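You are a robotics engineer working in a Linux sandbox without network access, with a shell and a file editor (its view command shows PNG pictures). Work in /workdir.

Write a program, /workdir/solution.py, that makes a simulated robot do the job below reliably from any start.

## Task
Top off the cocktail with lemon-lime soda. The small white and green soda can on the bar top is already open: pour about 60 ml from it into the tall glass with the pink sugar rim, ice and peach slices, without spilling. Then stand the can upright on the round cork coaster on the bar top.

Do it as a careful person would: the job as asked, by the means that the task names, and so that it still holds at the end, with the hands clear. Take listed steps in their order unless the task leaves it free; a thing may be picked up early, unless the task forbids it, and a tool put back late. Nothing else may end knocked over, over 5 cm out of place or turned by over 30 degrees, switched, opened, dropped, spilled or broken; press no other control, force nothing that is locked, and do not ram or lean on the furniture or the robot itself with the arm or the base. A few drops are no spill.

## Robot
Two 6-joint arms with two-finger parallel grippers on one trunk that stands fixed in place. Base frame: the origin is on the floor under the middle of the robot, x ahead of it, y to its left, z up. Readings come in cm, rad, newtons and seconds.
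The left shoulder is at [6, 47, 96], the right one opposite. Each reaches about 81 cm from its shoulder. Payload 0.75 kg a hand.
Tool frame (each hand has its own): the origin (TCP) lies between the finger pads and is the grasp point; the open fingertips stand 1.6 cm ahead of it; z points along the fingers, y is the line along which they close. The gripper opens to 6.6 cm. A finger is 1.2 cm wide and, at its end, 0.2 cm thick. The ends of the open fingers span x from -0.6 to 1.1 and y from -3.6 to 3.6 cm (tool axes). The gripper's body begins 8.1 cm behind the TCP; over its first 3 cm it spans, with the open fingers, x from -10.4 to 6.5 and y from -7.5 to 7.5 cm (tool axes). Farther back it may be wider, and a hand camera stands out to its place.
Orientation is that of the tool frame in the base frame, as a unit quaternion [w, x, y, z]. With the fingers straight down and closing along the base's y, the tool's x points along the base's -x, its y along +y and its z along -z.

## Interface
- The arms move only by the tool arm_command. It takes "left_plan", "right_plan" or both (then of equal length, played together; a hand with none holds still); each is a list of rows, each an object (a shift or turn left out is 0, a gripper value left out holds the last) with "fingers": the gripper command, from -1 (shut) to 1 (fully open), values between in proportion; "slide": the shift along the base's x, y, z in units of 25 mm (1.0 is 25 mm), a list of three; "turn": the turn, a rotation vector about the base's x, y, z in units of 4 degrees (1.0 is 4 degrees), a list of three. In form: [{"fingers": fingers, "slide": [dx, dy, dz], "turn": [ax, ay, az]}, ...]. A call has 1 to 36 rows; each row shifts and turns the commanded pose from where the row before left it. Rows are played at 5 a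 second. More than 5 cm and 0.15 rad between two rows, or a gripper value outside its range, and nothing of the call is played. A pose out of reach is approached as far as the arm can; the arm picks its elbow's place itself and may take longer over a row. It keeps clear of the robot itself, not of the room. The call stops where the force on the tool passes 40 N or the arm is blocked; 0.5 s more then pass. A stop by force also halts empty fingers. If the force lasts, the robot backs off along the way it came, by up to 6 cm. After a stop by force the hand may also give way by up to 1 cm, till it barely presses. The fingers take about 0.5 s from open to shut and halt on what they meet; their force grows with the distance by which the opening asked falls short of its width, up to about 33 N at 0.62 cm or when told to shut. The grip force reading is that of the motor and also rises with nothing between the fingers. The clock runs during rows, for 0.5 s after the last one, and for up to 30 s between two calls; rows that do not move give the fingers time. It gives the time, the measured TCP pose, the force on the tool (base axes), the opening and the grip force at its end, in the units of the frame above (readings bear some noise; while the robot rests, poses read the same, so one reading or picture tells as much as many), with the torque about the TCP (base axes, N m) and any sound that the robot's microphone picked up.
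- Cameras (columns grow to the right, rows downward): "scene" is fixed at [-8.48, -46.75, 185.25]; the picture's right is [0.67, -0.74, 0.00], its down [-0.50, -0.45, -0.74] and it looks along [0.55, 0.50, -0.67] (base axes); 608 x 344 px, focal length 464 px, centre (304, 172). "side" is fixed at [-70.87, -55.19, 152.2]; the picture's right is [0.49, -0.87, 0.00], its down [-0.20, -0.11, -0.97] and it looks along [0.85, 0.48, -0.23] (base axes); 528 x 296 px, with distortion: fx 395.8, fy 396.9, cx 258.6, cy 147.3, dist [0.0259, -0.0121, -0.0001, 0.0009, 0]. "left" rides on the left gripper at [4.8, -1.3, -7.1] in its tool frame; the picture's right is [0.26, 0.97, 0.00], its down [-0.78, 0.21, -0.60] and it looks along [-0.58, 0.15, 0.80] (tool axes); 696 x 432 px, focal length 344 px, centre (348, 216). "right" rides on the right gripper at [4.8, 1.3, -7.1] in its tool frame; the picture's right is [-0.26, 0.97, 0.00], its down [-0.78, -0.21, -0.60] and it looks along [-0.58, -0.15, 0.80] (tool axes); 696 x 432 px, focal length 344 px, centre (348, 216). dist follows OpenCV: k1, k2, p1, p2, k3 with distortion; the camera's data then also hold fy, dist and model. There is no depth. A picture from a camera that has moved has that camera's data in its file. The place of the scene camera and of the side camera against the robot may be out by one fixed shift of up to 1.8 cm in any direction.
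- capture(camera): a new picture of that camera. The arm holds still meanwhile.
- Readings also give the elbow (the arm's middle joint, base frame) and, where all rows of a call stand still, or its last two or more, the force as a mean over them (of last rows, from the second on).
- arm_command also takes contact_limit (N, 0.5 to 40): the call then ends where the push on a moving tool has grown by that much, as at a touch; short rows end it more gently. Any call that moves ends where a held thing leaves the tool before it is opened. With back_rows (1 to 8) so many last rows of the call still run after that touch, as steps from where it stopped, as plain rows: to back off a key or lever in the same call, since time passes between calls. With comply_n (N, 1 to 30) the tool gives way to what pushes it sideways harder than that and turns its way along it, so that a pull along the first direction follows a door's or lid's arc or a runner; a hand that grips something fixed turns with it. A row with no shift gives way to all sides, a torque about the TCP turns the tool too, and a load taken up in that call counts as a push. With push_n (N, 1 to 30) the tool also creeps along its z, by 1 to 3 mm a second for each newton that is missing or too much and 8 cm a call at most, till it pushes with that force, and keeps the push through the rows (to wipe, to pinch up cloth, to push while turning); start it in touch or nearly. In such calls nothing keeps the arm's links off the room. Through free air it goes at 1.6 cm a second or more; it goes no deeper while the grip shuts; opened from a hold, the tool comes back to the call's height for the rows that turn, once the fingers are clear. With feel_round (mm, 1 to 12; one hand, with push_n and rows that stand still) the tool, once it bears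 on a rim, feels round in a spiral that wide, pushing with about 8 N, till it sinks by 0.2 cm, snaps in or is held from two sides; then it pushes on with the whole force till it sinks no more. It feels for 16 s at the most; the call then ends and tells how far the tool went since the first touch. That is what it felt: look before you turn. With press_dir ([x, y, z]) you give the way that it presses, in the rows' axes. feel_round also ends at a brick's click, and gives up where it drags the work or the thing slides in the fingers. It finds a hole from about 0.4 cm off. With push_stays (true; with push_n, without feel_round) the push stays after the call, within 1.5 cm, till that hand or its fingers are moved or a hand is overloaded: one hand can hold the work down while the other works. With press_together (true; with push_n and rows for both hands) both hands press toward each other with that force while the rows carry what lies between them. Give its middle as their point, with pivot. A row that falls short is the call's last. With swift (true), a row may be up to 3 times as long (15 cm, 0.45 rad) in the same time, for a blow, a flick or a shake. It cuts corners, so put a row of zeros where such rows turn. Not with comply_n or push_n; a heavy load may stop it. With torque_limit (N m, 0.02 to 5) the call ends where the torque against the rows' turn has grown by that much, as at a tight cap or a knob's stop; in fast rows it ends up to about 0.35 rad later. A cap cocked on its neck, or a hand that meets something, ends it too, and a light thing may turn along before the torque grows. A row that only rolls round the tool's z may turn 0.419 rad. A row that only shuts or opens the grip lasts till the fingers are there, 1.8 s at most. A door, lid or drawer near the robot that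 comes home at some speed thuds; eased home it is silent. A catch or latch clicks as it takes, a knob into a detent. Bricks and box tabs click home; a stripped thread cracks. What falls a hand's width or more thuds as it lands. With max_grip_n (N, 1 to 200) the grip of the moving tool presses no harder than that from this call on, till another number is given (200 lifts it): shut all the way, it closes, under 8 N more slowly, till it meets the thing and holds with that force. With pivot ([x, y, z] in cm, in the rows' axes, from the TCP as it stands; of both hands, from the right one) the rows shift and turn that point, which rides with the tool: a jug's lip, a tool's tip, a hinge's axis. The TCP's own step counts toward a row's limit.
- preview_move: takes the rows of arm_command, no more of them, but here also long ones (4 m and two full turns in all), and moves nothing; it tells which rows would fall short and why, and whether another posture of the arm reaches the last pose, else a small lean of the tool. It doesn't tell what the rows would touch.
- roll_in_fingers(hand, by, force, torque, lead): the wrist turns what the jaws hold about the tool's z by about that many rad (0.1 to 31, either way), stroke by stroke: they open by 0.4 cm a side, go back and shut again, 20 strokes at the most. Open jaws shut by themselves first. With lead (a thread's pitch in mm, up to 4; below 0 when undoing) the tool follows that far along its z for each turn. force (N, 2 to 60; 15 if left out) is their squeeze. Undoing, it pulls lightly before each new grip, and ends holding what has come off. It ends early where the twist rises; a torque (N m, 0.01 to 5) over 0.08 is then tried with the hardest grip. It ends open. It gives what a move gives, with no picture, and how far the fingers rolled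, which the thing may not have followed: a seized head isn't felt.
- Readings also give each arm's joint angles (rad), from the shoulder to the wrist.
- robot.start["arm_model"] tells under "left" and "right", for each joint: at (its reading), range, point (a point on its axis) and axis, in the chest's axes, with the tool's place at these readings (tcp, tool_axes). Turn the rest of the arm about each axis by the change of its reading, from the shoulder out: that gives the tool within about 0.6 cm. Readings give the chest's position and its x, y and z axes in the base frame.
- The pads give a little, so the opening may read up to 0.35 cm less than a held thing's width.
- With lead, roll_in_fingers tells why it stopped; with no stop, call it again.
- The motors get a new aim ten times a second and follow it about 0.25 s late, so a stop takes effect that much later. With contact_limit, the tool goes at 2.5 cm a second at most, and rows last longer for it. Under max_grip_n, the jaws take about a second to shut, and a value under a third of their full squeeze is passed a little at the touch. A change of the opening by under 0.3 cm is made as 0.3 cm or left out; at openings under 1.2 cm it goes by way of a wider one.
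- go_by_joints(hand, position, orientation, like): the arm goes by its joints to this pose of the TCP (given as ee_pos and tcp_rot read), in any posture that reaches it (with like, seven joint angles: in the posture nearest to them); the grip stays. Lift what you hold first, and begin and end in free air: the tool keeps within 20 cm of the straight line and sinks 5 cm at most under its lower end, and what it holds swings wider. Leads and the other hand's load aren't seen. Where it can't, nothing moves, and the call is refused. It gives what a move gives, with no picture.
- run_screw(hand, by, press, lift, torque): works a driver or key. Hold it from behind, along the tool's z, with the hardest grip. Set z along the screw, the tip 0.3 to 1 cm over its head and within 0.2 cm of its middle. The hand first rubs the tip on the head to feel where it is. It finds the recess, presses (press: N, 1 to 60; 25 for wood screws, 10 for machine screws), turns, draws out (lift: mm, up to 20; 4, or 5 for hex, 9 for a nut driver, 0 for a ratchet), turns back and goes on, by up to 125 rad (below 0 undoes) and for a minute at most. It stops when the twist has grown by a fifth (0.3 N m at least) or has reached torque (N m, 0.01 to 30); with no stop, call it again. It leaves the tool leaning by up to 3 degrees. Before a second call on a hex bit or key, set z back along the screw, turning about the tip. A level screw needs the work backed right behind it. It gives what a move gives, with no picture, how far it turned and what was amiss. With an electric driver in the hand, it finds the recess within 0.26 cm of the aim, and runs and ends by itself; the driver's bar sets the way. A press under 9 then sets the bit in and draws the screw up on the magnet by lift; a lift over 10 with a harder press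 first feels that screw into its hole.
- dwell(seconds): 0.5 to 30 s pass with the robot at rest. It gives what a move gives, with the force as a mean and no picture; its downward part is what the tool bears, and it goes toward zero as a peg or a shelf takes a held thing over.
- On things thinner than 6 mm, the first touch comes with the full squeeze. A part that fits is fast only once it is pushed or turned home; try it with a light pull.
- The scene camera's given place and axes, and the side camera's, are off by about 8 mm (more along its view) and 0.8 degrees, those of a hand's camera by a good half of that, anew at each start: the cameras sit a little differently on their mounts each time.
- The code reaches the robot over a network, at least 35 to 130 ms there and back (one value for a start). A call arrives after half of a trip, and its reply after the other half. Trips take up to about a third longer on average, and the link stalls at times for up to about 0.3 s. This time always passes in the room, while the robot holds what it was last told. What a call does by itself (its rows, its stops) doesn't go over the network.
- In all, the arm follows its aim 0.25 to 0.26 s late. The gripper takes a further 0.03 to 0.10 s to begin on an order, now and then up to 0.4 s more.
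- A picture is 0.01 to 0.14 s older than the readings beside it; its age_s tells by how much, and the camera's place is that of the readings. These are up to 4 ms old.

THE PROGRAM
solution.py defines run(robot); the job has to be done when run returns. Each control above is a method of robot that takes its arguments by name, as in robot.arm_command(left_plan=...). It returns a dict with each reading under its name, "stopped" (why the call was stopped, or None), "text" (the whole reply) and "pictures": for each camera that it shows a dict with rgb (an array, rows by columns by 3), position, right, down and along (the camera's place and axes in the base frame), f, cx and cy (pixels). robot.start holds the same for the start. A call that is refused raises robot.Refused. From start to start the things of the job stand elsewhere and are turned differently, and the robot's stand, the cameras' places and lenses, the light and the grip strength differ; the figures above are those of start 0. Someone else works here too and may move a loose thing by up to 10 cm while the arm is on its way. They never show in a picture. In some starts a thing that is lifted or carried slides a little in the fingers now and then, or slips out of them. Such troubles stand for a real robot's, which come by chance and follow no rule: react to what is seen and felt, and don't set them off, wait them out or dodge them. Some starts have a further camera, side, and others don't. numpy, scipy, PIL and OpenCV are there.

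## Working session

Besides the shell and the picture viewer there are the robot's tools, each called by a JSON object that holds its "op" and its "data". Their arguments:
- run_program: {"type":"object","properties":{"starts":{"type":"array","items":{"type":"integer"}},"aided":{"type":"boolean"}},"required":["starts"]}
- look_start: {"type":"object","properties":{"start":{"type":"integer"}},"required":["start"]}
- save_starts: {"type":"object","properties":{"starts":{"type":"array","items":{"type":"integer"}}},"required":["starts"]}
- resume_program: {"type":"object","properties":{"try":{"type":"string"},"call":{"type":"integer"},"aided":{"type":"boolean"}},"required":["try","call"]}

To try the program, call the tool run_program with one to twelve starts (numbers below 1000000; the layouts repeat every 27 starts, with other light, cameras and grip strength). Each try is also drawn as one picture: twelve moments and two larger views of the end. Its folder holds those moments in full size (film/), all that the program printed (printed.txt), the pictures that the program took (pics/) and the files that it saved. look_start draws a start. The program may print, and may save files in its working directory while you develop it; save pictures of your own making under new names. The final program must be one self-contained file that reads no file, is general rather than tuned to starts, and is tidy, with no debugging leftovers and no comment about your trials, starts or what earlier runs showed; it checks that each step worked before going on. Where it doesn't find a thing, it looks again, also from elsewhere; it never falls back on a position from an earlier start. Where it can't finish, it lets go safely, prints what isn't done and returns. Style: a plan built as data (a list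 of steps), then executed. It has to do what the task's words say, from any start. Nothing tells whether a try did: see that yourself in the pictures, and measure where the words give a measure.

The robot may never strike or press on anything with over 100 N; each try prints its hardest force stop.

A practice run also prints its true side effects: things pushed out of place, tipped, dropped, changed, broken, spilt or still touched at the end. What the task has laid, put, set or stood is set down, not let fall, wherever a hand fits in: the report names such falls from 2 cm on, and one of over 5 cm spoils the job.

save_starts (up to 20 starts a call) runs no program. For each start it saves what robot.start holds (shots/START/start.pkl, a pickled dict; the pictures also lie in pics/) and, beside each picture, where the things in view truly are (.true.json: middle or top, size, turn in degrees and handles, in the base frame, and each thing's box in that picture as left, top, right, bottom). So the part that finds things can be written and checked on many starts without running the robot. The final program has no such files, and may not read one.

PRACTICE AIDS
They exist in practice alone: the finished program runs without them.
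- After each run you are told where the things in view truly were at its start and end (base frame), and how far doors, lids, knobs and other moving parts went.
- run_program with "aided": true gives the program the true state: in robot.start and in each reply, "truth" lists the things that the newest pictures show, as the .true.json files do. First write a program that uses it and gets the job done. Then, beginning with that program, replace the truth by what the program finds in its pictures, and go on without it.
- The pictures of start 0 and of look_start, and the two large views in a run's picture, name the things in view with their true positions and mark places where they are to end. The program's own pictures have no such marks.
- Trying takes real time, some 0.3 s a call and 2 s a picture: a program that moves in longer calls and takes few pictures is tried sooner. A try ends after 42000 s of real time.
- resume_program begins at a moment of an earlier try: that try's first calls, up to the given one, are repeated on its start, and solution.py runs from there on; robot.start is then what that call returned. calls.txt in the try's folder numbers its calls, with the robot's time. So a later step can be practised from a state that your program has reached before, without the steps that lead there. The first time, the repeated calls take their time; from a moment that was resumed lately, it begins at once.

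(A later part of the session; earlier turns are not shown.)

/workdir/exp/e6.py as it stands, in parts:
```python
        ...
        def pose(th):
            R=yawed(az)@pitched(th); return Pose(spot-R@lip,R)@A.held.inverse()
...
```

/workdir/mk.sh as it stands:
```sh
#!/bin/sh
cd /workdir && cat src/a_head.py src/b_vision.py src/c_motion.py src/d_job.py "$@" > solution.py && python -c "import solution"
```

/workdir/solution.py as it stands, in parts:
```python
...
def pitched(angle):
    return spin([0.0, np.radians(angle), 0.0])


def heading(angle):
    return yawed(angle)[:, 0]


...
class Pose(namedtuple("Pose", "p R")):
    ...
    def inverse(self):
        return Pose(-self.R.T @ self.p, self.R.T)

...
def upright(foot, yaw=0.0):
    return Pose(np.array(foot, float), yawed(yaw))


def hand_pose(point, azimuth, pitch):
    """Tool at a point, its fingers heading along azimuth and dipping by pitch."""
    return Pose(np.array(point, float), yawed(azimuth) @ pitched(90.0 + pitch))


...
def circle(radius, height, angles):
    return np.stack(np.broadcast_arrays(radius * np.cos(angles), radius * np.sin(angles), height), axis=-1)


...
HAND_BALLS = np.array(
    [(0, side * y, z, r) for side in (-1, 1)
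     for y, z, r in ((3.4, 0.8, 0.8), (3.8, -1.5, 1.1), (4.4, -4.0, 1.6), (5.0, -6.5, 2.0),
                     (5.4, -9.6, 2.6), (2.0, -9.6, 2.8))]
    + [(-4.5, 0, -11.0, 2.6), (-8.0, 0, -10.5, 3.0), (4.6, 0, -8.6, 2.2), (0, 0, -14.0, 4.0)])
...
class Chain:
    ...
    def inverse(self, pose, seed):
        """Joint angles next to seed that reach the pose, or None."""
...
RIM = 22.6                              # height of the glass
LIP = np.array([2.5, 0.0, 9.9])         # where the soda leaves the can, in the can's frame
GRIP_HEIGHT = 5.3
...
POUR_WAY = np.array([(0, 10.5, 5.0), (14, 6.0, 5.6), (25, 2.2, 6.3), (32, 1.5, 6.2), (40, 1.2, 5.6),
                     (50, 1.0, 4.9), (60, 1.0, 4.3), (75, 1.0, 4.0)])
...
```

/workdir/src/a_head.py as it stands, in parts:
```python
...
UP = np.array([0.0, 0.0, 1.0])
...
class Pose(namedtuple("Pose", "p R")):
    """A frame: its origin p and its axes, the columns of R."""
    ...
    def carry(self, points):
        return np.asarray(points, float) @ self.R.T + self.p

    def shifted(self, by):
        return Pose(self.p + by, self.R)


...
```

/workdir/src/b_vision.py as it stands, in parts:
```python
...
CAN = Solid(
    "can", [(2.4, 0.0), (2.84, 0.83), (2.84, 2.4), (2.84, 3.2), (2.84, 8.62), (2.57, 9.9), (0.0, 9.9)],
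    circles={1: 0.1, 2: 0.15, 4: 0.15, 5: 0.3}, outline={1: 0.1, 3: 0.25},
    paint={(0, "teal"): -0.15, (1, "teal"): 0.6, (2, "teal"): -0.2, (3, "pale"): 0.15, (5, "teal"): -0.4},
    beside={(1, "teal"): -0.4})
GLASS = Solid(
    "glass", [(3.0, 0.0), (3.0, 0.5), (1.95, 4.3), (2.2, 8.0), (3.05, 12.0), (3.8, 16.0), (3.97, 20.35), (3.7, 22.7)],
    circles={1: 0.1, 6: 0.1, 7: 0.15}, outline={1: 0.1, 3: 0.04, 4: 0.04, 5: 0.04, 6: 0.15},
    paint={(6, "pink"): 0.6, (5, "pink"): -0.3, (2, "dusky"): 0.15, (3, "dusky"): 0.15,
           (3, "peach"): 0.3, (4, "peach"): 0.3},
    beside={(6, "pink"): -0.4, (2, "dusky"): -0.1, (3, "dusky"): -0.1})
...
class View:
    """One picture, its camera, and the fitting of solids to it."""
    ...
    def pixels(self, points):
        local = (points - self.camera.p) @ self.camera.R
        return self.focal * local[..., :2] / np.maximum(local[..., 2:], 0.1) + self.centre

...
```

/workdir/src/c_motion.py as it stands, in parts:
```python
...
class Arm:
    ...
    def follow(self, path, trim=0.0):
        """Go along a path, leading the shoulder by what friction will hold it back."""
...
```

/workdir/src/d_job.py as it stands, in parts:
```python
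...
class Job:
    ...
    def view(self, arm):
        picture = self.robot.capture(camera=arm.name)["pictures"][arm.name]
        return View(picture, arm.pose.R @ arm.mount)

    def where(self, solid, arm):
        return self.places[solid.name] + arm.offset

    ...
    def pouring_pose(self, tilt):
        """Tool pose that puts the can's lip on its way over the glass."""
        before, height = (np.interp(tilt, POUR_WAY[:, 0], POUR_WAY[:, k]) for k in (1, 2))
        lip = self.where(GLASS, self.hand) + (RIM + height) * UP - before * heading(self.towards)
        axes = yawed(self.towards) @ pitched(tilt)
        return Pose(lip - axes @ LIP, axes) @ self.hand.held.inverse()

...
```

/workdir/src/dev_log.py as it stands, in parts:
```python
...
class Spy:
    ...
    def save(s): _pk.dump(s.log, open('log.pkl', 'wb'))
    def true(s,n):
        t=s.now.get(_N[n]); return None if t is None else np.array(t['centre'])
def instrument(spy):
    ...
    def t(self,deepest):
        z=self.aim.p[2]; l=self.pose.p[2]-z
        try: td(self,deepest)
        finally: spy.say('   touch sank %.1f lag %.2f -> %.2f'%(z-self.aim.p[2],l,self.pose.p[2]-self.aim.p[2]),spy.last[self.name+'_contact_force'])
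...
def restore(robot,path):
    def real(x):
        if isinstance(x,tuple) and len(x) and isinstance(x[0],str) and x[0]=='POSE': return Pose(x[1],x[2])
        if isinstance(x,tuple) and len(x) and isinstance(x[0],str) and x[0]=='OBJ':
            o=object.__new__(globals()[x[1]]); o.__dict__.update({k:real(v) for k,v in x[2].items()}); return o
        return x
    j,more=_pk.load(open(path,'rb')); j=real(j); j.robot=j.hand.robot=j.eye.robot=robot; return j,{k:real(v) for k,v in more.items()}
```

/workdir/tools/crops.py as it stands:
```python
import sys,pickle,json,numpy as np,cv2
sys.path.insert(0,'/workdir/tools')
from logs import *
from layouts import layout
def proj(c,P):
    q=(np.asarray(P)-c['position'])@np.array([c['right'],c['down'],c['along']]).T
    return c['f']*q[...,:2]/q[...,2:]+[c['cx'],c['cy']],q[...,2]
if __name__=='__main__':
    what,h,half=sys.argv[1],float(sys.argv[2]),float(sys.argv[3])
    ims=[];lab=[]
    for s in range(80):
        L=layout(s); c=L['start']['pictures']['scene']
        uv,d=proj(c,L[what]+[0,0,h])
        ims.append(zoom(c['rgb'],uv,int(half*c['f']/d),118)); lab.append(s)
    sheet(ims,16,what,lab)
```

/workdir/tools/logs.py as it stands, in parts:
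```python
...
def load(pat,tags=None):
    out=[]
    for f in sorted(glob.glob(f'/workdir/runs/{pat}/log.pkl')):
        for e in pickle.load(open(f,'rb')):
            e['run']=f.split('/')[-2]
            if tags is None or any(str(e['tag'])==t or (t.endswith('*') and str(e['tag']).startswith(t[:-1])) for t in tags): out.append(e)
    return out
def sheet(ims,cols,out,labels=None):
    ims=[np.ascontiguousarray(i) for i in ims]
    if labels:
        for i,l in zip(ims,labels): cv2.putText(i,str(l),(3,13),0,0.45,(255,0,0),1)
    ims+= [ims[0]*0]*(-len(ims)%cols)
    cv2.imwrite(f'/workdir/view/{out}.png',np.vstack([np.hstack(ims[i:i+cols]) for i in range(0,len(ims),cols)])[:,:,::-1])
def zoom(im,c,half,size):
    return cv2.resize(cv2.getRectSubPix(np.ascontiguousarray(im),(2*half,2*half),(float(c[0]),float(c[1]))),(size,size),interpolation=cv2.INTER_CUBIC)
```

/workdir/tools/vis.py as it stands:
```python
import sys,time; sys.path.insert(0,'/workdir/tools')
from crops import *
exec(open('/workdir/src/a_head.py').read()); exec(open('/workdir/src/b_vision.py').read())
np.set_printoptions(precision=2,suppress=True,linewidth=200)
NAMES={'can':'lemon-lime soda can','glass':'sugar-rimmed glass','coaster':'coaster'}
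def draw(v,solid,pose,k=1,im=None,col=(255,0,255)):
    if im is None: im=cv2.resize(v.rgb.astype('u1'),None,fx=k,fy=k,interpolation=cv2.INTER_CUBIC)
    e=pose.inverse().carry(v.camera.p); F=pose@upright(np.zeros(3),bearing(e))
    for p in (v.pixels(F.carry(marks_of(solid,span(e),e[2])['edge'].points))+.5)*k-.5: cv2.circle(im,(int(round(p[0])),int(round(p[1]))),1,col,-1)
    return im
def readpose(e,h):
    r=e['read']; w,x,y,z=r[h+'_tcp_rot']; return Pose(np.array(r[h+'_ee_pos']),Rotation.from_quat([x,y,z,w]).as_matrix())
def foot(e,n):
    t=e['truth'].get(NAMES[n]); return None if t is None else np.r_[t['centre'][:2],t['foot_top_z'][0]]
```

View /workdir/view/a.png

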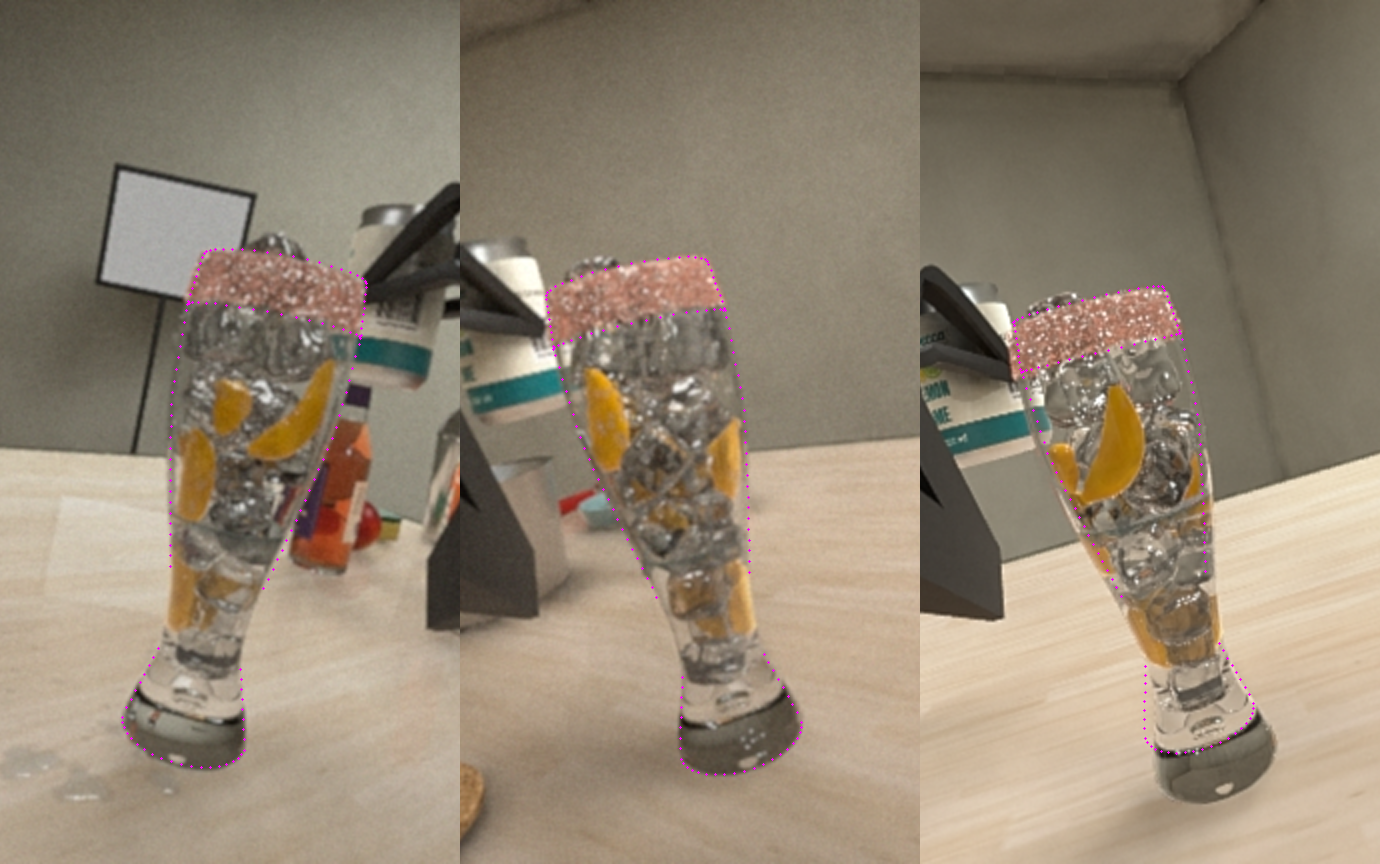

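```bash
cd /workdir && cat tools/layouts.py; python - <<'E'
import json,glob,numpy as np
for s in range(0,27):
    for f in sorted(glob.glob(f'/workdir/shots/{s}/pics/*scene.true.json')):
        T=json.load(open(f)); T=T if isinstance(T,list) else T.get('things',T)
        if s==0: print([t for t in T if 'glass' in t['name'] or 'soda can' in t['name']])
        print(s,[(t['name'][:6],np.round(t['centre'][:2]).tolist(),t.get('yaw')) for t in T if t['name'] in('sugar-rimmed glass','lemon-lime soda can','coaster')])
E
```

```text
import pickle, json, glob, numpy as np
REL={'vodka':(1.6,-35.6,4.1,34),'schnapps':(6.6,-45.8,4,34.3),'bellini':(17.1,-34.3,3,23),'plain':(18.6,24.7,4,22.6),'bucket':(9.1,42.2,10,12),'straws':(5.7,62.1,5,21)}
def layout(s):
    T={}
    for f in glob.glob(f'/workdir/shots/{s}/pics/*.true.json'):
        for t in json.load(open(f))['things']: T.setdefault(t['name'],t)
    foot=lambda n: np.r_[T[n]['centre'][:2],94.5]
    g=foot('sugar-rimmed glass'); a=np.radians(T['sugar-rimmed glass']['yaw']-90); c,sn=np.cos(a),np.sin(a)
    other={k:(g+[c*x-sn*y,sn*x+c*y,0],r,h) for k,(x,y,r,h) in REL.items()}
    return dict(glass=g,can=foot('lemon-lime soda can'),mouth=T['lemon-lime soda can']['yaw'],coaster=foot('coaster'),other=other,start=pickle.load(open(f'/workdir/shots/{s}/start.pkl','rb')))
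[{'name': 'lemon-lime soda can', 'centre': [46.1, -27.2, 99.4], 'size': [5.7, 5.7, 9.9], 'yaw': -78.0, 'tilt': 0, 'foot_top_z': [94.5, 104.4], 'box': [384, 278, 417, 326]}, {'name': 'sugar-rimmed glass', 'centre': [59.4, -16.2, 105.8], 'size': [7.9, 7.9, 22.6], 'yaw': 90.0, 'tilt': 0, 'foot_top_z': [94.5, 117.1], 'box': [375, 173, 419, 262]}, {'name': 'pint glass', 'centre': [65.1, 45.9, 102.0], 'size': [8.7, 8.4, 15.0], 'yaw': 90.0, 'tilt': 0, 'foot_top_z': [94.5, 109.5], 'box': [214, 91, 243, 144]}]
0 [('lemon-', [46.0, -27.0], -78.0), ('sugar-', [59.0, -16.0], 90.0), ('coaste', [36.0, -4.0], 170.0)]
1 [('lemon-', [36.0, -16.0], 162.0), ('sugar-', [54.0, -16.0], 90.0), ('coaste', [46.0, 5.0], -95.0)]
2 [('lemon-', [45.0, -34.0], -164.0), ('sugar-', [54.0, -21.0], 90.0), ('coaste', [34.0, -2.0], 73.0)]
3 [('lemon-', [33.0, -6.0], -24.0), ('sugar-', [54.0, 14.0], 90.0), ('coaste', [42.0, 26.0], 66.0)]
4 [('lemon-', [37.0, -29.0], -70.0), ('sugar-', [54.0, -26.0], 90.0), ('coaste', [42.0, -5.0], -150.0)]
5 [('lemon-', [34.0, -22.0], -125.0), ('sugar-', [54.0, -16.0], 90.0), ('coaste', [48.0, 1.0], 86.0)]
6 [('lemon-', [42.0, -18.0], 113.0), ('sugar-', [54.0, -16.0], 90.0), ('coaste', [32.0, -8.0], -89.0)]
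7 [('lemon-', [43.0, -13.0], -158.0), ('sugar-', [62.0, -22.0], 45.0), ('coaste', [62.0, 1.0], -131.0)]
8 [('lemon-', [54.0, -1.0], -144.0), ('sugar-', [64.0, 20.0], 135.0), ('coaste', [50.0, 16.0], 150.0)]
9 [('lemon-', [42.0, -20.0], 89.0), ('sugar-', [54.0, -11.0], 90.0), ('coaste', [40.0, -6.0], -38.0)]
10 [('lemon-', [31.0, -22.0], -96.0), ('sugar-', [54.0, -16.0], 90.0), ('coaste', [36.0, 6.0], 165.0)]
11 [('lemon-', [47.0, -24.0], 57.0), ('sugar-', [54.0, -11.0], 90.0), ('coaste', [42.0, 11.0], 30.0)]
12 [('lemon-', [36.0, -17.0], 173.0), ('sugar-', [54.0, -16.0], 90.0), ('coaste', [42.0, 1.0], -15.0)]
13 [('lemon-', [37.0, -33.0], -29.0), ('sugar-', [54.0, -16.0], 90.0), ('coaste', [50.0, -0.0], 84.0)]
14 [('lemon-', [42.0, -13.0], 50.0), ('sugar-', [54.0, -11.0], 90.0), ('coaste', [30.0, -2.0], -180.0)]
15 [('lemon-', [42.0, -37.0], 21.0), ('sugar-', [54.0, -16.0], 90.0), ('coaste', [41.0, 5.0], -15.0)]
16 [('lemon-', [33.0, -11.0], -22.0), ('sugar-', [54.0, -11.0], 90.0), ('coaste', [43.0, 1.0], -172.0)]
17 [('lemon-', [46.0, -28.0], 129.0), ('sugar-', [54.0, -11.0], 90.0), ('coaste', [31.0, 11.0], -164.0)]
18 [('lemon-', [43.0, -13.0], 24.0), ('sugar-', [54.0, -11.0], 90.0), ('coaste', [35.0, 7.0], 166.0)]
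19 [('lemon-', [34.0, -22.0], 116.0), ('sugar-', [54.0, -16.0], 90.0), ('coaste', [45.0, -0.0], -152.0)]
20 [('lemon-', [33.0, -12.0], -5.0), ('sugar-', [54.0, -11.0], 90.0), ('coaste', [40.0, 6.0], 164.0)]
21 [('lemon-', [43.0, -30.0], -94.0), ('sugar-', [54.0, -11.0], 90.0), ('coaste', [34.0, -13.0], -24.0)]
22 [('lemon-', [36.0, -39.0], 172.0), ('sugar-', [54.0, -11.0], 90.0), ('coaste', [45.0, 2.0], -30.0)]
23 [('lemon-', [40.0, -26.0], 128.0), ('sugar-', [54.0, -16.0], 90.0), ('coaste', [49.0, -0.0], -131.0)]
24 [('lemon-', [38.0, -43.0], 68.0), ('sugar-', [54.0, -21.0], 90.0), ('coaste', [34.0, -15.0], -70.0)]
25 [('lemon-', [36.0, -22.0], -52.0), ('sugar-', [54.0, -21.0], 90.0), ('coaste', [45.0, -8.0], -103.0)]
26 [('lemon-', [48.0, -24.0], -18.0), ('sugar-', [54.0, -11.0], 90.0), ('coaste', [36.0, -4.0], 134.0)]
```

```bash
cd /workdir && cat > exp/e9.py <<'E'
def truth_fix(robot,j):
    A=j.hand; felt=A.pose@A.held; mid=4.95*UP; t=robot.true('can'); g=robot.true('glass')
    if t is not None and g is not None: A.offset=felt.carry(mid)-(t-g+11.3*UP)-j.places['glass']
def step(robot,j,G,last,tilt,rate=1.5,wait=1.0):
    A=j.hand; robot.tag='p%d'%tilt
    A.follow([j.pouring_pose(t).shifted(SHIFT) for t in np.linspace(last,tilt,int((tilt-last)/rate)+2)[1:]])
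    if wait: robot.dwell(seconds=wait)
    robot.notes=dict(felt=tuple(A.pose@A.held),G=j.where(GLASS,A),towards=j.towards,tilt=tilt)
    j.view(j.eye); truth_fix(robot,j)
def run(robot):
    robot=Spy(robot); instrument(robot)
    try:
        j,m=restore(robot,CK); G=m['G']; A=j.hand; last=30; print(j.towards)
        for tilt in TILTS: step(robot,j,G,last,tilt,wait=0.0); last=tilt
        robot.tag='back'
        A.follow([j.pouring_pose(t) for t in np.linspace(last,0,25)[1:]]); j.view(j.eye); robot.capture(camera='scene')
    except Exception: _tb.print_exc()
    finally: robot.save()
E
cat > exp/p.py <<'E'
CK='/workdir/runs/013_start17/staged.ck'; SHIFT=np.array([0.,-1.5,0]); TILTS=[40,48,51,54,57,60,63,66,69]
E
./mk.sh src/dev_log.py exp/p.py exp/e9.py
```

```text
(no output)
```

{"op": "resume_program", "data": {"try": "013_start17", "call": 42, "aided": true}}

```text
start 17: the program ran to its end; ended at 72 s after 21 calls; force stops 0; side effects: soda is still touched; picture: runs/014_start17/film.png
truly, at the start (base frame, cm): lemon-lime soda can middle [45.6, -27.8, 99.4], turned 129.0 degrees; sugar-rimmed glass middle [54.4, -11.2, 105.8], turned 90.0 degrees; coaster middle [31.0, 10.7, 94.8], turned -164.0 degrees; ring pull middle [46.1, -28.5, 104.2], turned to -0.0 degrees (shut 0.0, open 85.0); pour spout middle [56.0, -46.8, 124.6], turned 114.0 degrees; peach vodka bottle middle [56.0, -46.8, 108.8], turned 114.0 degrees; paper straw middle [57.2, 49.9, 105.3], turned -165.0 degrees; paper straw middle [57.3, 52.1, 105.3], turned 154.0 degrees; paper straw middle [57.8, 48.8, 105.3], turned -132.0 degrees; paper straw middle [57.8, 52.9, 105.3], turned 143.0 degrees; paper straw middle [58.5, 53.5, 105.3], turned 130.0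 degrees; paper straw middle [59.8, 53.9, 105.3], turned 96.0 degrees; paper straw middle [61.8, 48.4, 105.3], turned -46.0 degrees; pint glass middle [60.1, 50.9, 102.0], turned 90.0 degrees; pour spout middle [61.0, -57.0, 125.2], turned 114.0 degrees; paper straw middle [62.5, 49.0, 105.3], turned -35.0 degrees
truly, at the end (base frame, cm): lemon-lime soda can middle [56.4, -23.6, 118.0], turned 107.0 degrees; sugar-rimmed glass middle [54.4, -11.2, 105.8], turned 90.0 degrees; coaster middle [31.0, 10.7, 94.8], turned -164.0 degrees; ring pull middle [56.9, -24.6, 122.7], turned to -0.0 degrees (shut 0.0, open 85.0); ice cube middle [55.1, -12.6, 113.8], turned 88.0 degrees; ice cube middle [53.7, -9.9, 116.6], turned 97.0 degrees; ice cube middle [52.4, -10.7, 113.9], turned 84.0 degrees; ice cube middle [55.4, -9.7, 113.8], turned 85.0 degrees; pour spout middle [56.0, -46.8, 124.6], turned 114.0 degrees; twist-off cap middle [71.5, -45.5, 117.1], turned 120.0 degrees; peach vodka bottle middle [56.0, -46.8, 108.8], turned 114.0 degrees; peach bellini bottle middle [71.5, -45.5, 105.8], turned 120.0 degrees; ice cube middle [61.4, 28.7, 99.3], turned 106.0 degrees; pour spout middle [61.0, -57.0, 125.2], turned 114.0 degrees; ice cube middle [60.4, 31.7, 99.4], turned -135.0 degrees; plain tall glass middle [73.0, 13.5, 105.8], turned 90.0 degrees
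truly, parts that move: ring pull turns from 0 (shut) to 85 (open) degrees: -0 at the start, -0 to -0 on the way, -0 at the end
101.01817546337344
```

```bash
cd /workdir && cat > tools/t_pourview.py <<'E'
from vis import *
ims=[];lab=[]
for run in sys.argv[2:]:
    L=[e for e in load(run,['p*','back']) if e['cam']!='scene']
    g=foot(L[0],'glass')
    for e in L:
        if e['tag'] not in sys.argv[1].split(','): continue
        v=View(e['pic'])
        if e['tag']=='back': im=zoom(e['pic']['rgb'],v.pixels(g+6*UP),150,340)
        else: im=zoom(e['pic']['rgb'],v.pixels(g+24*UP),70,340)
        ims.append(im[::-1,::-1]); lab.append(run+' '+e['tag'])
sheet(ims,len(sys.argv[1].split(',')),'a',lab)
E
cd tools && python t_pourview.py p57,p63,p69,back 013_start17 014_start17
```

```text
(no output)
```

View /workdir/view/a.png

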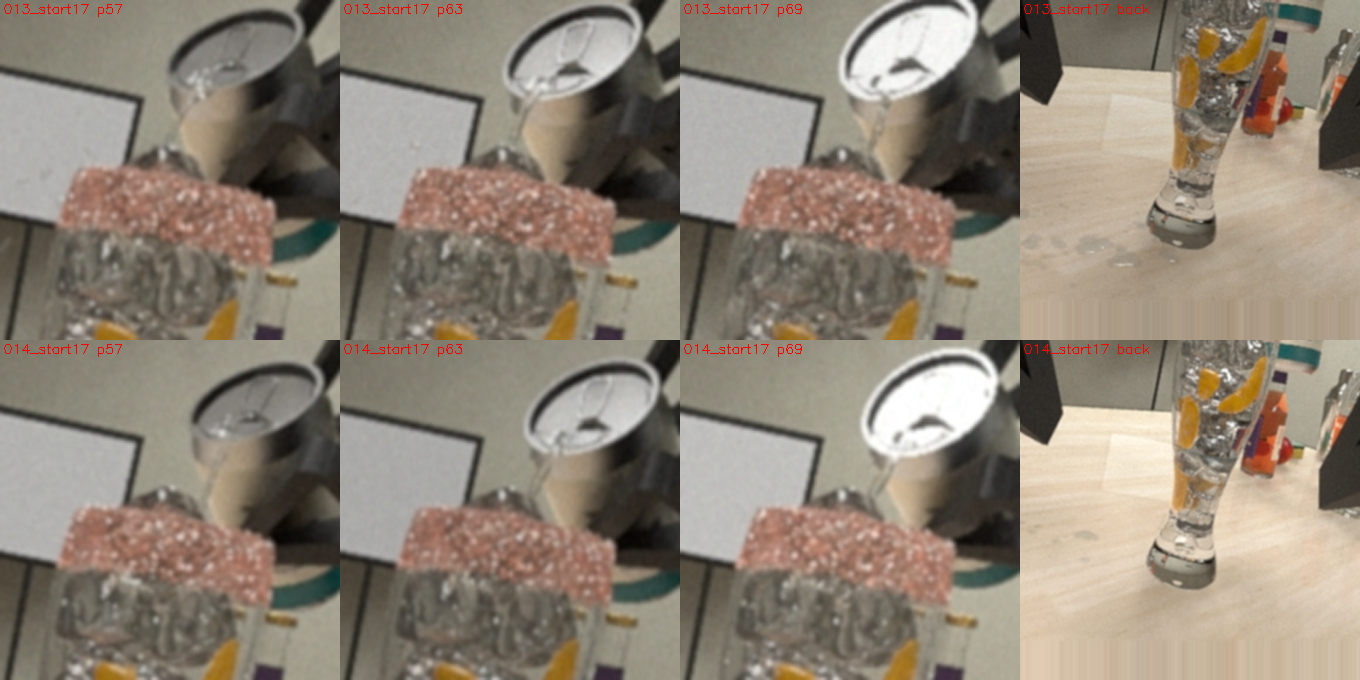

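```bash
cd /workdir && cat > exp/p.py <<'E'
CK='/workdir/runs/013_start17/staged.ck'; SHIFT=np.array([-0.5,1.0,0.5]); TILTS=[40,48,51,54,57,60,63,66,69]
E
./mk.sh src/dev_log.py exp/p.py exp/e9.py
```

```text
(no output)
```

{"op": "resume_program", "data": {"try": "013_start17", "call": 42, "aided": true}}

```text
start 17: the program ran to its end; ended at 72 s after 21 calls; force stops 0; side effects: soda is still touched; picture: runs/015_start17/film.png
truly, at the start (base frame, cm): lemon-lime soda can middle [45.6, -27.8, 99.4], turned 129.0 degrees; sugar-rimmed glass middle [54.4, -11.2, 105.8], turned 90.0 degrees; coaster middle [31.0, 10.7, 94.8], turned -164.0 degrees; ring pull middle [46.1, -28.5, 104.2], turned to -0.0 degrees (shut 0.0, open 85.0); pour spout middle [56.0, -46.8, 124.6], turned 114.0 degrees; peach vodka bottle middle [56.0, -46.8, 108.8], turned 114.0 degrees; paper straw middle [57.2, 49.9, 105.3], turned -165.0 degrees; paper straw middle [57.3, 52.1, 105.3], turned 154.0 degrees; paper straw middle [57.8, 48.8, 105.3], turned -132.0 degrees; paper straw middle [57.8, 52.9, 105.3], turned 143.0 degrees; paper straw middle [58.5, 53.5, 105.3], turned 130.0 degrees; paper straw middle [59.8, 53.9, 105.3], turned 96.0 degrees; paper straw middle [61.8, 48.4, 105.3], turned -46.0 degrees; pint glass middle [60.1, 50.9, 102.0], turned 90.0 degrees; pour spout middle [61.0, -57.0, 125.2], turned 114.0 degrees; paper straw middle [62.5, 49.0, 105.3], turned -35.0 degrees
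truly, at the end (base frame, cm): lemon-lime soda can middle [56.3, -23.7, 117.9], turned 107.0 degrees; sugar-rimmed glass middle [54.4, -11.2, 105.8], turned 90.0 degrees; coaster middle [31.0, 10.7, 94.8], turned -164.0 degrees; ring pull middle [56.8, -24.7, 122.6], turned to -0.0 degrees (shut 0.0, open 85.0); ice cube middle [55.1, -12.6, 113.8], turned 88.0 degrees; ice cube middle [53.7, -9.9, 116.6], turned 97.0 degrees; ice cube middle [52.4, -10.7, 113.9], turned 84.0 degrees; ice cube middle [55.4, -9.7, 113.8], turned 84.0 degrees; pour spout middle [56.0, -46.8, 124.6], turned 114.0 degrees; twist-off cap middle [71.5, -45.5, 117.1], turned 120.0 degrees; peach vodka bottle middle [56.0, -46.8, 108.8], turned 114.0 degrees; peach bellini bottle middle [71.5, -45.5, 105.8], turned 120.0 degrees; ice cube middle [61.4, 28.7, 99.3], turned 106.0 degrees; pour spout middle [61.0, -57.0, 125.2], turned 114.0 degrees; ice cube middle [60.4, 31.7, 99.4], turned -135.0 degrees; plain tall glass middle [73.0, 13.5, 105.8], turned 90.0 degrees
truly, parts that move: ring pull turns from 0 (shut) to 85 (open) degrees: -0 at the start, -0 to -0 on the way, -0 at the end
101.01817546337344
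```

```bash
cd /workdir && cat > exp/p.py <<'E'
CK='/workdir/runs/013_start17/staged.ck'; SHIFT=np.array([0.6,-1.9,-1.0]); TILTS=[40,48,51,54,57,60,63,66,69]
E
./mk.sh src/dev_log.py exp/p.py exp/e9.py
```

```text
(no output)
```

{"op": "resume_program", "data": {"try": "013_start17", "call": 42, "aided": true}}

```text
start 17: the program ran to its end; ended at 72 s after 21 calls; force stops 0; side effects: soda is still touched; picture: runs/016_start17/film.png
truly, at the start (base frame, cm): lemon-lime soda can middle [45.6, -27.8, 99.4], turned 129.0 degrees; sugar-rimmed glass middle [54.4, -11.2, 105.8], turned 90.0 degrees; coaster middle [31.0, 10.7, 94.8], turned -164.0 degrees; ring pull middle [46.1, -28.5, 104.2], turned to -0.0 degrees (shut 0.0, open 85.0); pour spout middle [56.0, -46.8, 124.6], turned 114.0 degrees; peach vodka bottle middle [56.0, -46.8, 108.8], turned 114.0 degrees; paper straw middle [57.2, 49.9, 105.3], turned -165.0 degrees; paper straw middle [57.3, 52.1, 105.3], turned 154.0 degrees; paper straw middle [57.8, 48.8, 105.3], turned -132.0 degrees; paper straw middle [57.8, 52.9, 105.3], turned 143.0 degrees; paper straw middle [58.5, 53.5, 105.3], turned 130.0 degrees; paper straw middle [59.8, 53.9, 105.3], turned 96.0 degrees; paper straw middle [61.8, 48.4, 105.3], turned -46.0 degrees; pint glass middle [60.1, 50.9, 102.0], turned 90.0 degrees; pour spout middle [61.0, -57.0, 125.2], turned 114.0 degrees; paper straw middle [62.5, 49.0, 105.3], turned -35.0 degrees
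truly, at the end (base frame, cm): lemon-lime soda can middle [56.5, -23.5, 118.0], turned 107.0 degrees; sugar-rimmed glass middle [54.4, -11.1, 105.8], turned 90.0 degrees; coaster middle [31.0, 10.7, 94.8], turned -164.0 degrees; ring pull middle [57.1, -24.6, 122.7], turned to -0.0 degrees (shut 0.0, open 85.0); ice cube middle [55.1, -12.6, 113.8], turned 88.0 degrees; ice cube middle [53.7, -9.9, 116.6], turned 97.0 degrees; ice cube middle [52.4, -10.7, 113.9], turned 84.0 degrees; ice cube middle [55.4, -9.7, 113.8], turned 85.0 degrees; pour spout middle [56.0, -46.8, 124.6], turned 114.0 degrees; twist-off cap middle [71.5, -45.5, 117.1], turned 120.0 degrees; peach vodka bottle middle [56.0, -46.8, 108.8], turned 114.0 degrees; peach bellini bottle middle [71.5, -45.5, 105.8], turned 120.0 degrees; ice cube middle [61.4, 28.7, 99.3], turned 106.0 degrees; pour spout middle [61.0, -57.0, 125.2], turned 114.0 degrees; ice cube middle [60.4, 31.7, 99.4], turned -135.0 degrees; plain tall glass middle [73.0, 13.5, 105.8], turned 90.0 degrees
truly, parts that move: ring pull turns from 0 (shut) to 85 (open) degrees: -0 at the start, -0 to -0 on the way, -0 at the end
101.01817546337344
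```

```bash
cd /workdir/tools && python t_pourview.py p57,p63,p69,back 015_start17 016_start17
```

```text
(no output)
```

View /workdir/view/a.png

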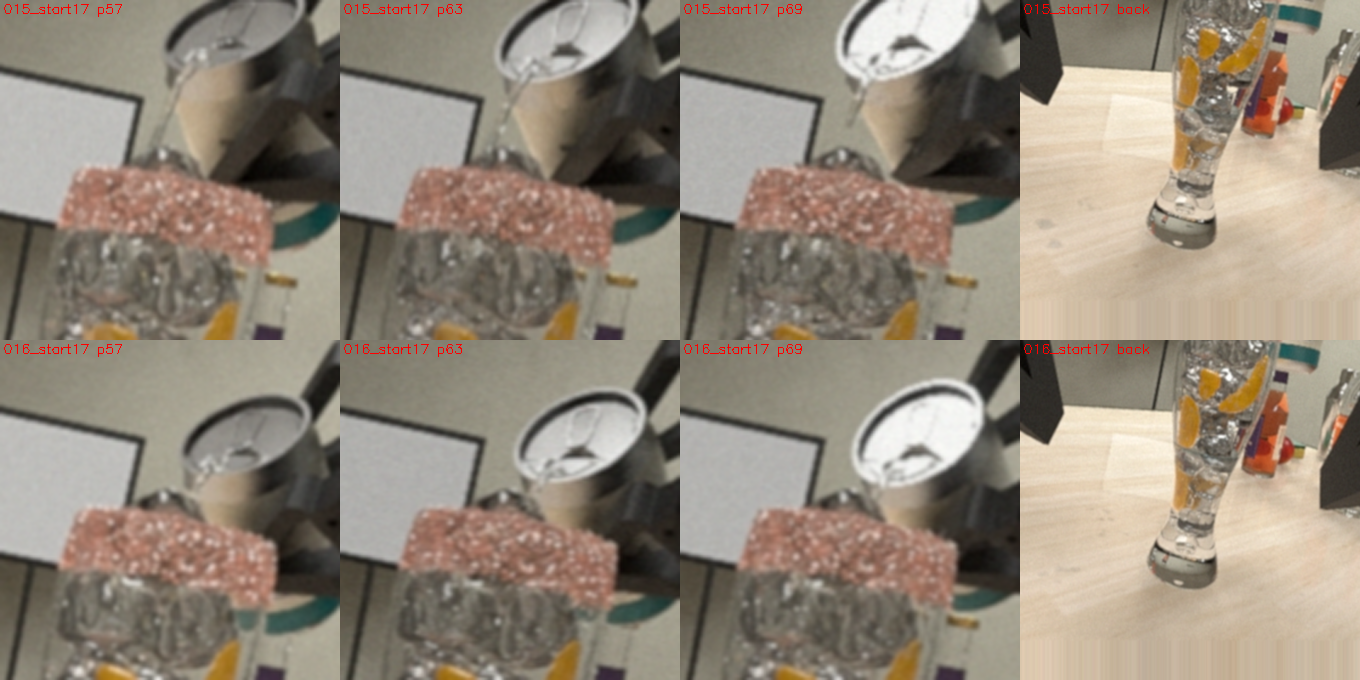

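```bash
cd /workdir && cat runs/013_start4/printed.txt | tail -12; cat runs/013_start4/dev.txt | cut -c1-200 | tail -42; cd tools; python - <<'E'
from vis import *
for e in load('013_start8',['p*'])[:9]: print(e['tag'],e['truth'][NAMES['glass']]['centre'],e['truth'][NAMES['glass']]['yaw'],np.round(e['pic']['position'],2))
E
```

```text
  File "solution.py", line 881, in stage
    j.choose_heading(); j.travel(A,j.pouring_pose(0)); A.settle()
                        ~~~~~~~~^^^^^^^^^^^^^^^^^^^^^
  File "solution.py", line 630, in travel
    arm.follow(path)
    ~~~~~~~~~~^^^^^^
  File "solution.py", line 524, in follow
    self.command(rows)
    ~~~~~~~~~~~~^^^^^^
  File "solution.py", line 500, in command
    raise Failed("the can slipped out of the fingers")
<run_path>.Failed: the can slipped out of the fingers
35    right can 1.22 moved [-0.19 -1.41  1.65] lean 2 err [0.96 0.3  1.22] tilt 0
35    mouth 18 lead 0.10 21.0
35 > turn_can 57.2
35 > grasp -21.4 48.0
38    mount [-0.01  0.02  0.03] 0.85
38    right can 1.18 moved [-1.47  1.2  -0.94] lean 4 err [-0.46  1.29  0.27] tilt 0
41    right can 1.30 moved [-0.08 -0.18 -0.05] lean 5 err [-0.62  1.08  0.22] tilt 0
43    right can 1.29 moved [-0.04 -0.04  0.06] lean 4 err [-0.64  1.08  0.28] tilt 0
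46    grip -1 5.46 [0.13 0.12 0.1 ]
54    touch sank 2.0 lag 0.36 -> 1.37 [-1.2, -1.6, 17.0]
54 > let_go
55    grip 1 6.58 [-0.19  0.02  0.49]
57 > read_lid
60    scene glass 1.01 moved [ 0.16 -0.    0.  ] lean 0 err [2.79 1.03 0.05] tilt 0
60    scene can 0.34 moved [-5.48 -0.11  0.  ] lean 0 err [-2.74  0.07  0.05] tilt 0
60    right can 1.14 moved [ 0.78 -0.1   0.5 ] lean 2 err [0.81 0.56 0.79] tilt 0
60    mouth 72 lead 0.34 76.0
60 > grasp -5.7 30.0
63    mount [-0.01 -0.04  0.01] 0.78
63    right can 0.76 moved [ 0.7  0.9 -1.6] lean 4 err [ 1.4   1.33 -0.82] tilt 0
65   FAILED grasp the can is not where it was
65 > read_lid
68    scene glass 0.94 moved [-0.04  0.    0.  ] lean 0 err [2.75 1.03 0.05] tilt 0
68    scene can 0.37 moved [-4.71  0.16  0.  ] lean 0 err [-1.98  0.33  0.05] tilt 0
68    right can 1.13 moved [0.01 0.14 0.01] lean 3 err [0.83 0.64 0.8 ] tilt 0
68    mouth 72 lead 0.36 76.0
68 > grasp -5.6 30.0
71    mount [-0.04  0.01  0.03] 0.78
71    right can 0.76 moved [-1.67  1.03 -0.72] lean 4 err [-0.88  1.53  0.07] tilt 0
73   FAILED grasp the can is not where it was
73 > read_lid
76    scene glass 0.95 moved [-0.01 -0.    0.  ] lean 0 err [2.74 1.03 0.05] tilt 0
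76    scene can 0.37 moved [-4.69  0.15  0.  ] lean 0 err [-1.96  0.32  0.05] tilt 0
76    right can 1.12 moved [-0.01 -0.03 -0.  ] lean 3 err [0.79 0.64 0.8 ] tilt 0
76    mouth 72 lead 0.36 76.0
76 > grasp -5.6 30.0
79    mount [ 0.03 -0.01 -0.04] 0.76
79    right can 0.90 moved [-1.88  1.18 -0.69] lean 4 err [-1.04  1.63  0.1 ] tilt 0
82    right can 1.25 moved [-0.01 -0.34 -0.21] lean 4 err [-1.02  1.32 -0.1 ] tilt 0
85    right can 1.22 moved [ 0.   -0.05  0.04] lean 4 err [-0.99  1.26 -0.06] tilt 0
88    grip -1 5.32 [0.05 0.11 0.05]
90   CALL stopped in row 5 (right hand): the held thing left the tool; the commanded pose is now the measured one ['stopped in row 5 (right hand): the held thing left the tool; the commanded pose is n
p0 [64.0, 20.0, 105.8] 135.0 [ 42.09  -3.64 112.46]
p0 [64.0, 20.0, 105.8] 135.0 [ 42.06  -3.65 112.54]
p14 [64.0, 20.0, 105.8] 135.0 [ 42.02  -3.68 112.62]
p25 [64.0, 20.0, 105.8] 135.0 [ 42.01  -3.68 112.67]
p30 [64.0, 20.0, 105.8] 135.0 [ 41.98  -3.69 112.77]
p34 [64.0, 20.0, 105.8] 135.0 [ 41.98  -3.69 112.8 ]
p38 [64.0, 20.0, 105.8] 135.0 [ 41.97  -3.7  112.82]
p42 [64.0, 20.0, 105.8] 135.0 [ 41.99  -3.71 112.84]
p45 [64.0, 20.0, 105.8] 135.0 [ 41.99  -3.72 112.87]
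```

```bash
cd /workdir/tools; grep -a "^90\|^91\|^92" ../runs/013_start4/dev.txt | cut -c1-600; python - <<'E'
from vis import *
ims=[];lab=[]
for run,ns in (('013_start4',(63,79,82)),('013_start17',(7,10,13))):
  for e in load(run):
    if e['n'] in ns:
        f=e['fits'][0]; v=View(e['pic']); v.camera=Pose(*f[-1]); ims.append(cv2.resize(draw(v,CAN,Pose(*f[1]))[::-1,::-1],None,fx=.65,fy=.65,interpolation=cv2.INTER_AREA)); lab.append('%s %d %.2f'%(run,e['n'],f[2]))
sheet(ims,3,'a',lab)
E
```

```text
90   CALL stopped in row 5 (right hand): the held thing left the tool; the commanded pose is now the measured one ['stopped in row 5 (right hand): the held thing left the tool; the commanded pose is now the measured one']
```

View /workdir/view/a.png

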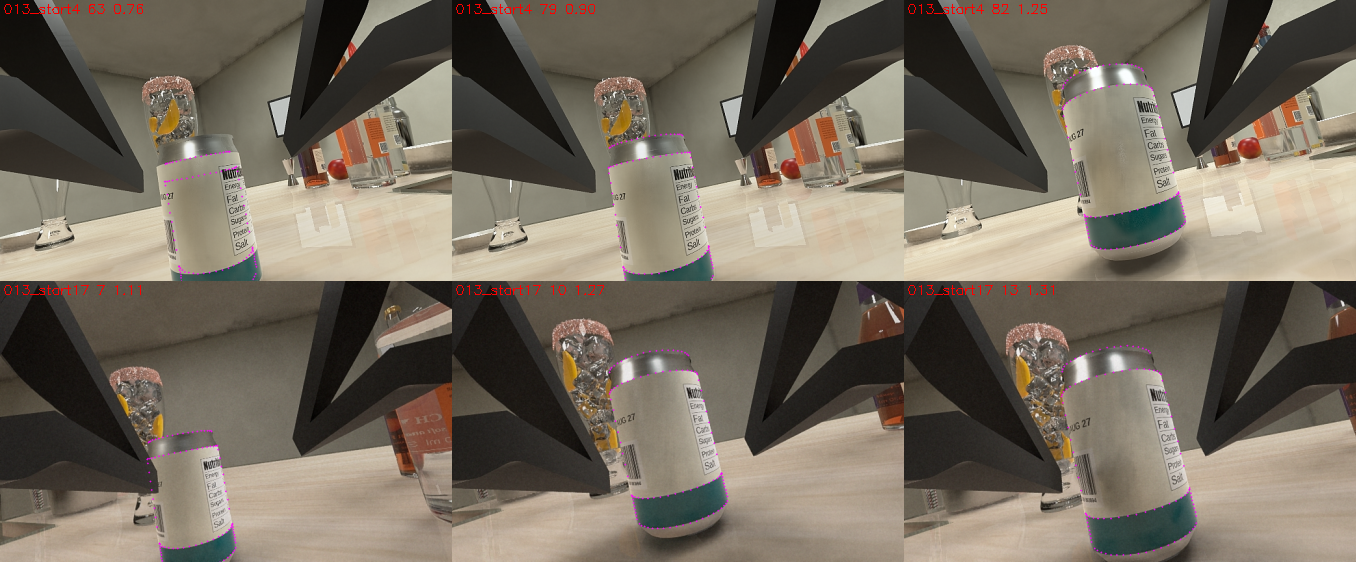

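```bash
cd /workdir && cat > tools/t_clear.py <<'E'
import sys; sys.path.insert(0,'/workdir')
from solution import *
def clear(way,aside):
    held=(hand_pose(GRIP_HEIGHT*UP+0.5*heading(0),0,30)).inverse()@upright(np.zeros(3),aside)
    a=np.linspace(0,2*np.pi,60)[:,None]; z=np.linspace(0,9.9,40); pr=np.array(CAN.profile[:-1]); can=circle(np.interp(z,pr[:,1],pr[:,0]),z,a).reshape(-1,3)
    gz=np.linspace(8,22.7,50); gp=np.array(GLASS.profile); glass=circle(np.interp(gz,gp[:,1],gp[:,0]),gz,a).reshape(-1,3)
    ice=np.vstack([circle(r,22.6+h,a).reshape(-1,3) for r,h in((1.5,1.9),(0,1.9),(2.5,1.2),(3.2,0.3))])
    out=[]
    for t in (0,7,14,20,25,32,40,50,60,75,90):
        b,h=(np.interp(t,way[:,0],way[:,k]) for k in (1,2)); R=pitched(t); P=Pose(np.array([-b,0,RIM+h])-R@LIP,R); T=P@held.inverse()
        d=lambda A,B:np.linalg.norm(A[:,None]-B[None],axis=2)
        out.append('%d: %.1f/%.1f/%.1f'%(t,d(P.carry(can),glass).min(),d(P.carry(can),ice).min(),(d(T.carry(HAND_BALLS[:,:3]),glass)-HAND_BALLS[:,3:]).min()))
    print(aside,'  '.join(out))
for way in (POUR_WAY,np.array([(0,10.5,5),(14,6.5,5.6),(25,2.8,6.2),(32,2.3,5.9),(40,2.3,5.1),(50,2.3,4.3),(60,2.3,3.9),(75,2.0,3.8),(90,1.8,3.8)])):
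    for aside in (68,88): clear(way,aside)
E
python tools/t_clear.py
```

```text
68 0: 6.2/7.0/4.9  7: 4.8/5.3/3.3  14: 3.2/3.7/1.7  20: 1.9/2.3/0.4  25: 1.0/1.3/0.5  32: 1.0/1.4/0.6  40: 1.3/1.5/0.2  50: 1.6/1.5/0.1  60: 2.0/1.5/0.5  75: 2.7/1.6/1.5  90: 3.6/1.9/2.4
88 0: 6.2/7.0/4.4  7: 4.8/5.3/2.9  14: 3.2/3.7/1.4  20: 1.9/2.3/0.7  25: 1.0/1.3/0.5  32: 1.0/1.4/0.6  40: 1.3/1.5/0.3  50: 1.6/1.5/0.2  60: 2.0/1.5/-0.2  75: 2.7/1.6/0.0  90: 3.6/1.9/0.6
68 0: 6.2/7.0/4.9  7: 5.1/5.5/3.5  14: 3.7/4.2/2.2  20: 2.4/2.8/0.8  25: 1.4/1.8/0.3  32: 1.6/1.9/0.2  40: 1.8/2.0/0.3  50: 2.0/1.9/0.9  60: 2.3/1.9/1.3  75: 2.8/1.9/1.9  90: 3.4/1.9/2.5
88 0: 6.2/7.0/4.4  7: 5.1/5.5/3.1  14: 3.7/4.2/1.9  20: 2.4/2.8/0.9  25: 1.4/1.8/0.5  32: 1.6/1.9/0.4  40: 1.8/2.0/0.2  50: 2.0/1.9/-0.2  60: 2.3/1.9/-0.1  75: 2.8/1.9/0.3  90: 3.4/1.9/0.8
```

```bash
cd /workdir && cat >> tools/t_clear.py <<'E'
print()
HAND_BALLS[:12,1]-=np.sign(HAND_BALLS[:12,1])*0.6*(HAND_BALLS[:12,2]>-8)
for GRIP_HEIGHT in (5.3,4.6):
  for way in (np.array([(0,10.5,5),(14,6.5,5.9),(25,2.8,6.9),(32,2.3,6.6),(40,2.3,5.7),(50,2.3,4.8),(60,2.3,4.3),(75,2.0,4.0),(90,1.8,4)]),):
    for aside in (68,88): clear(way,aside)
E
python tools/t_clear.py | tail -4
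```

```text
68 0: 6.2/7.0/5.4  7: 5.1/5.6/4.1  14: 3.8/4.2/2.8  20: 2.6/3.0/1.7  25: 1.7/2.1/1.4  32: 1.9/2.2/1.3  40: 2.2/2.4/1.2  50: 2.4/2.3/1.5  60: 2.6/2.3/2.0  75: 3.0/2.0/2.5  90: 3.6/2.1/3.0
88 0: 6.2/7.0/4.9  7: 5.1/5.6/3.6  14: 3.8/4.2/2.6  20: 2.6/3.0/1.8  25: 1.7/2.1/1.6  32: 1.9/2.2/1.6  40: 2.2/2.4/1.2  50: 2.4/2.3/0.7  60: 2.6/2.3/0.7  75: 3.0/2.0/1.0  90: 3.6/2.1/1.3
68 0: 6.2/7.0/5.3  7: 5.1/5.6/4.1  14: 3.8/4.2/2.9  20: 2.6/3.0/1.6  25: 1.7/2.1/0.9  32: 1.9/2.2/1.0  40: 2.2/2.4/1.3  50: 2.4/2.3/1.7  60: 2.6/2.3/2.2  75: 3.0/2.0/2.7  90: 3.6/2.1/3.3
88 0: 6.2/7.0/4.7  7: 5.1/5.6/3.4  14: 3.8/4.2/2.3  20: 2.6/3.0/1.5  25: 1.7/2.1/1.2  32: 1.9/2.2/1.3  40: 2.2/2.4/0.9  50: 2.4/2.3/0.6  60: 2.6/2.3/0.8  75: 3.0/2.0/1.2  90: 3.6/2.1/1.6
```

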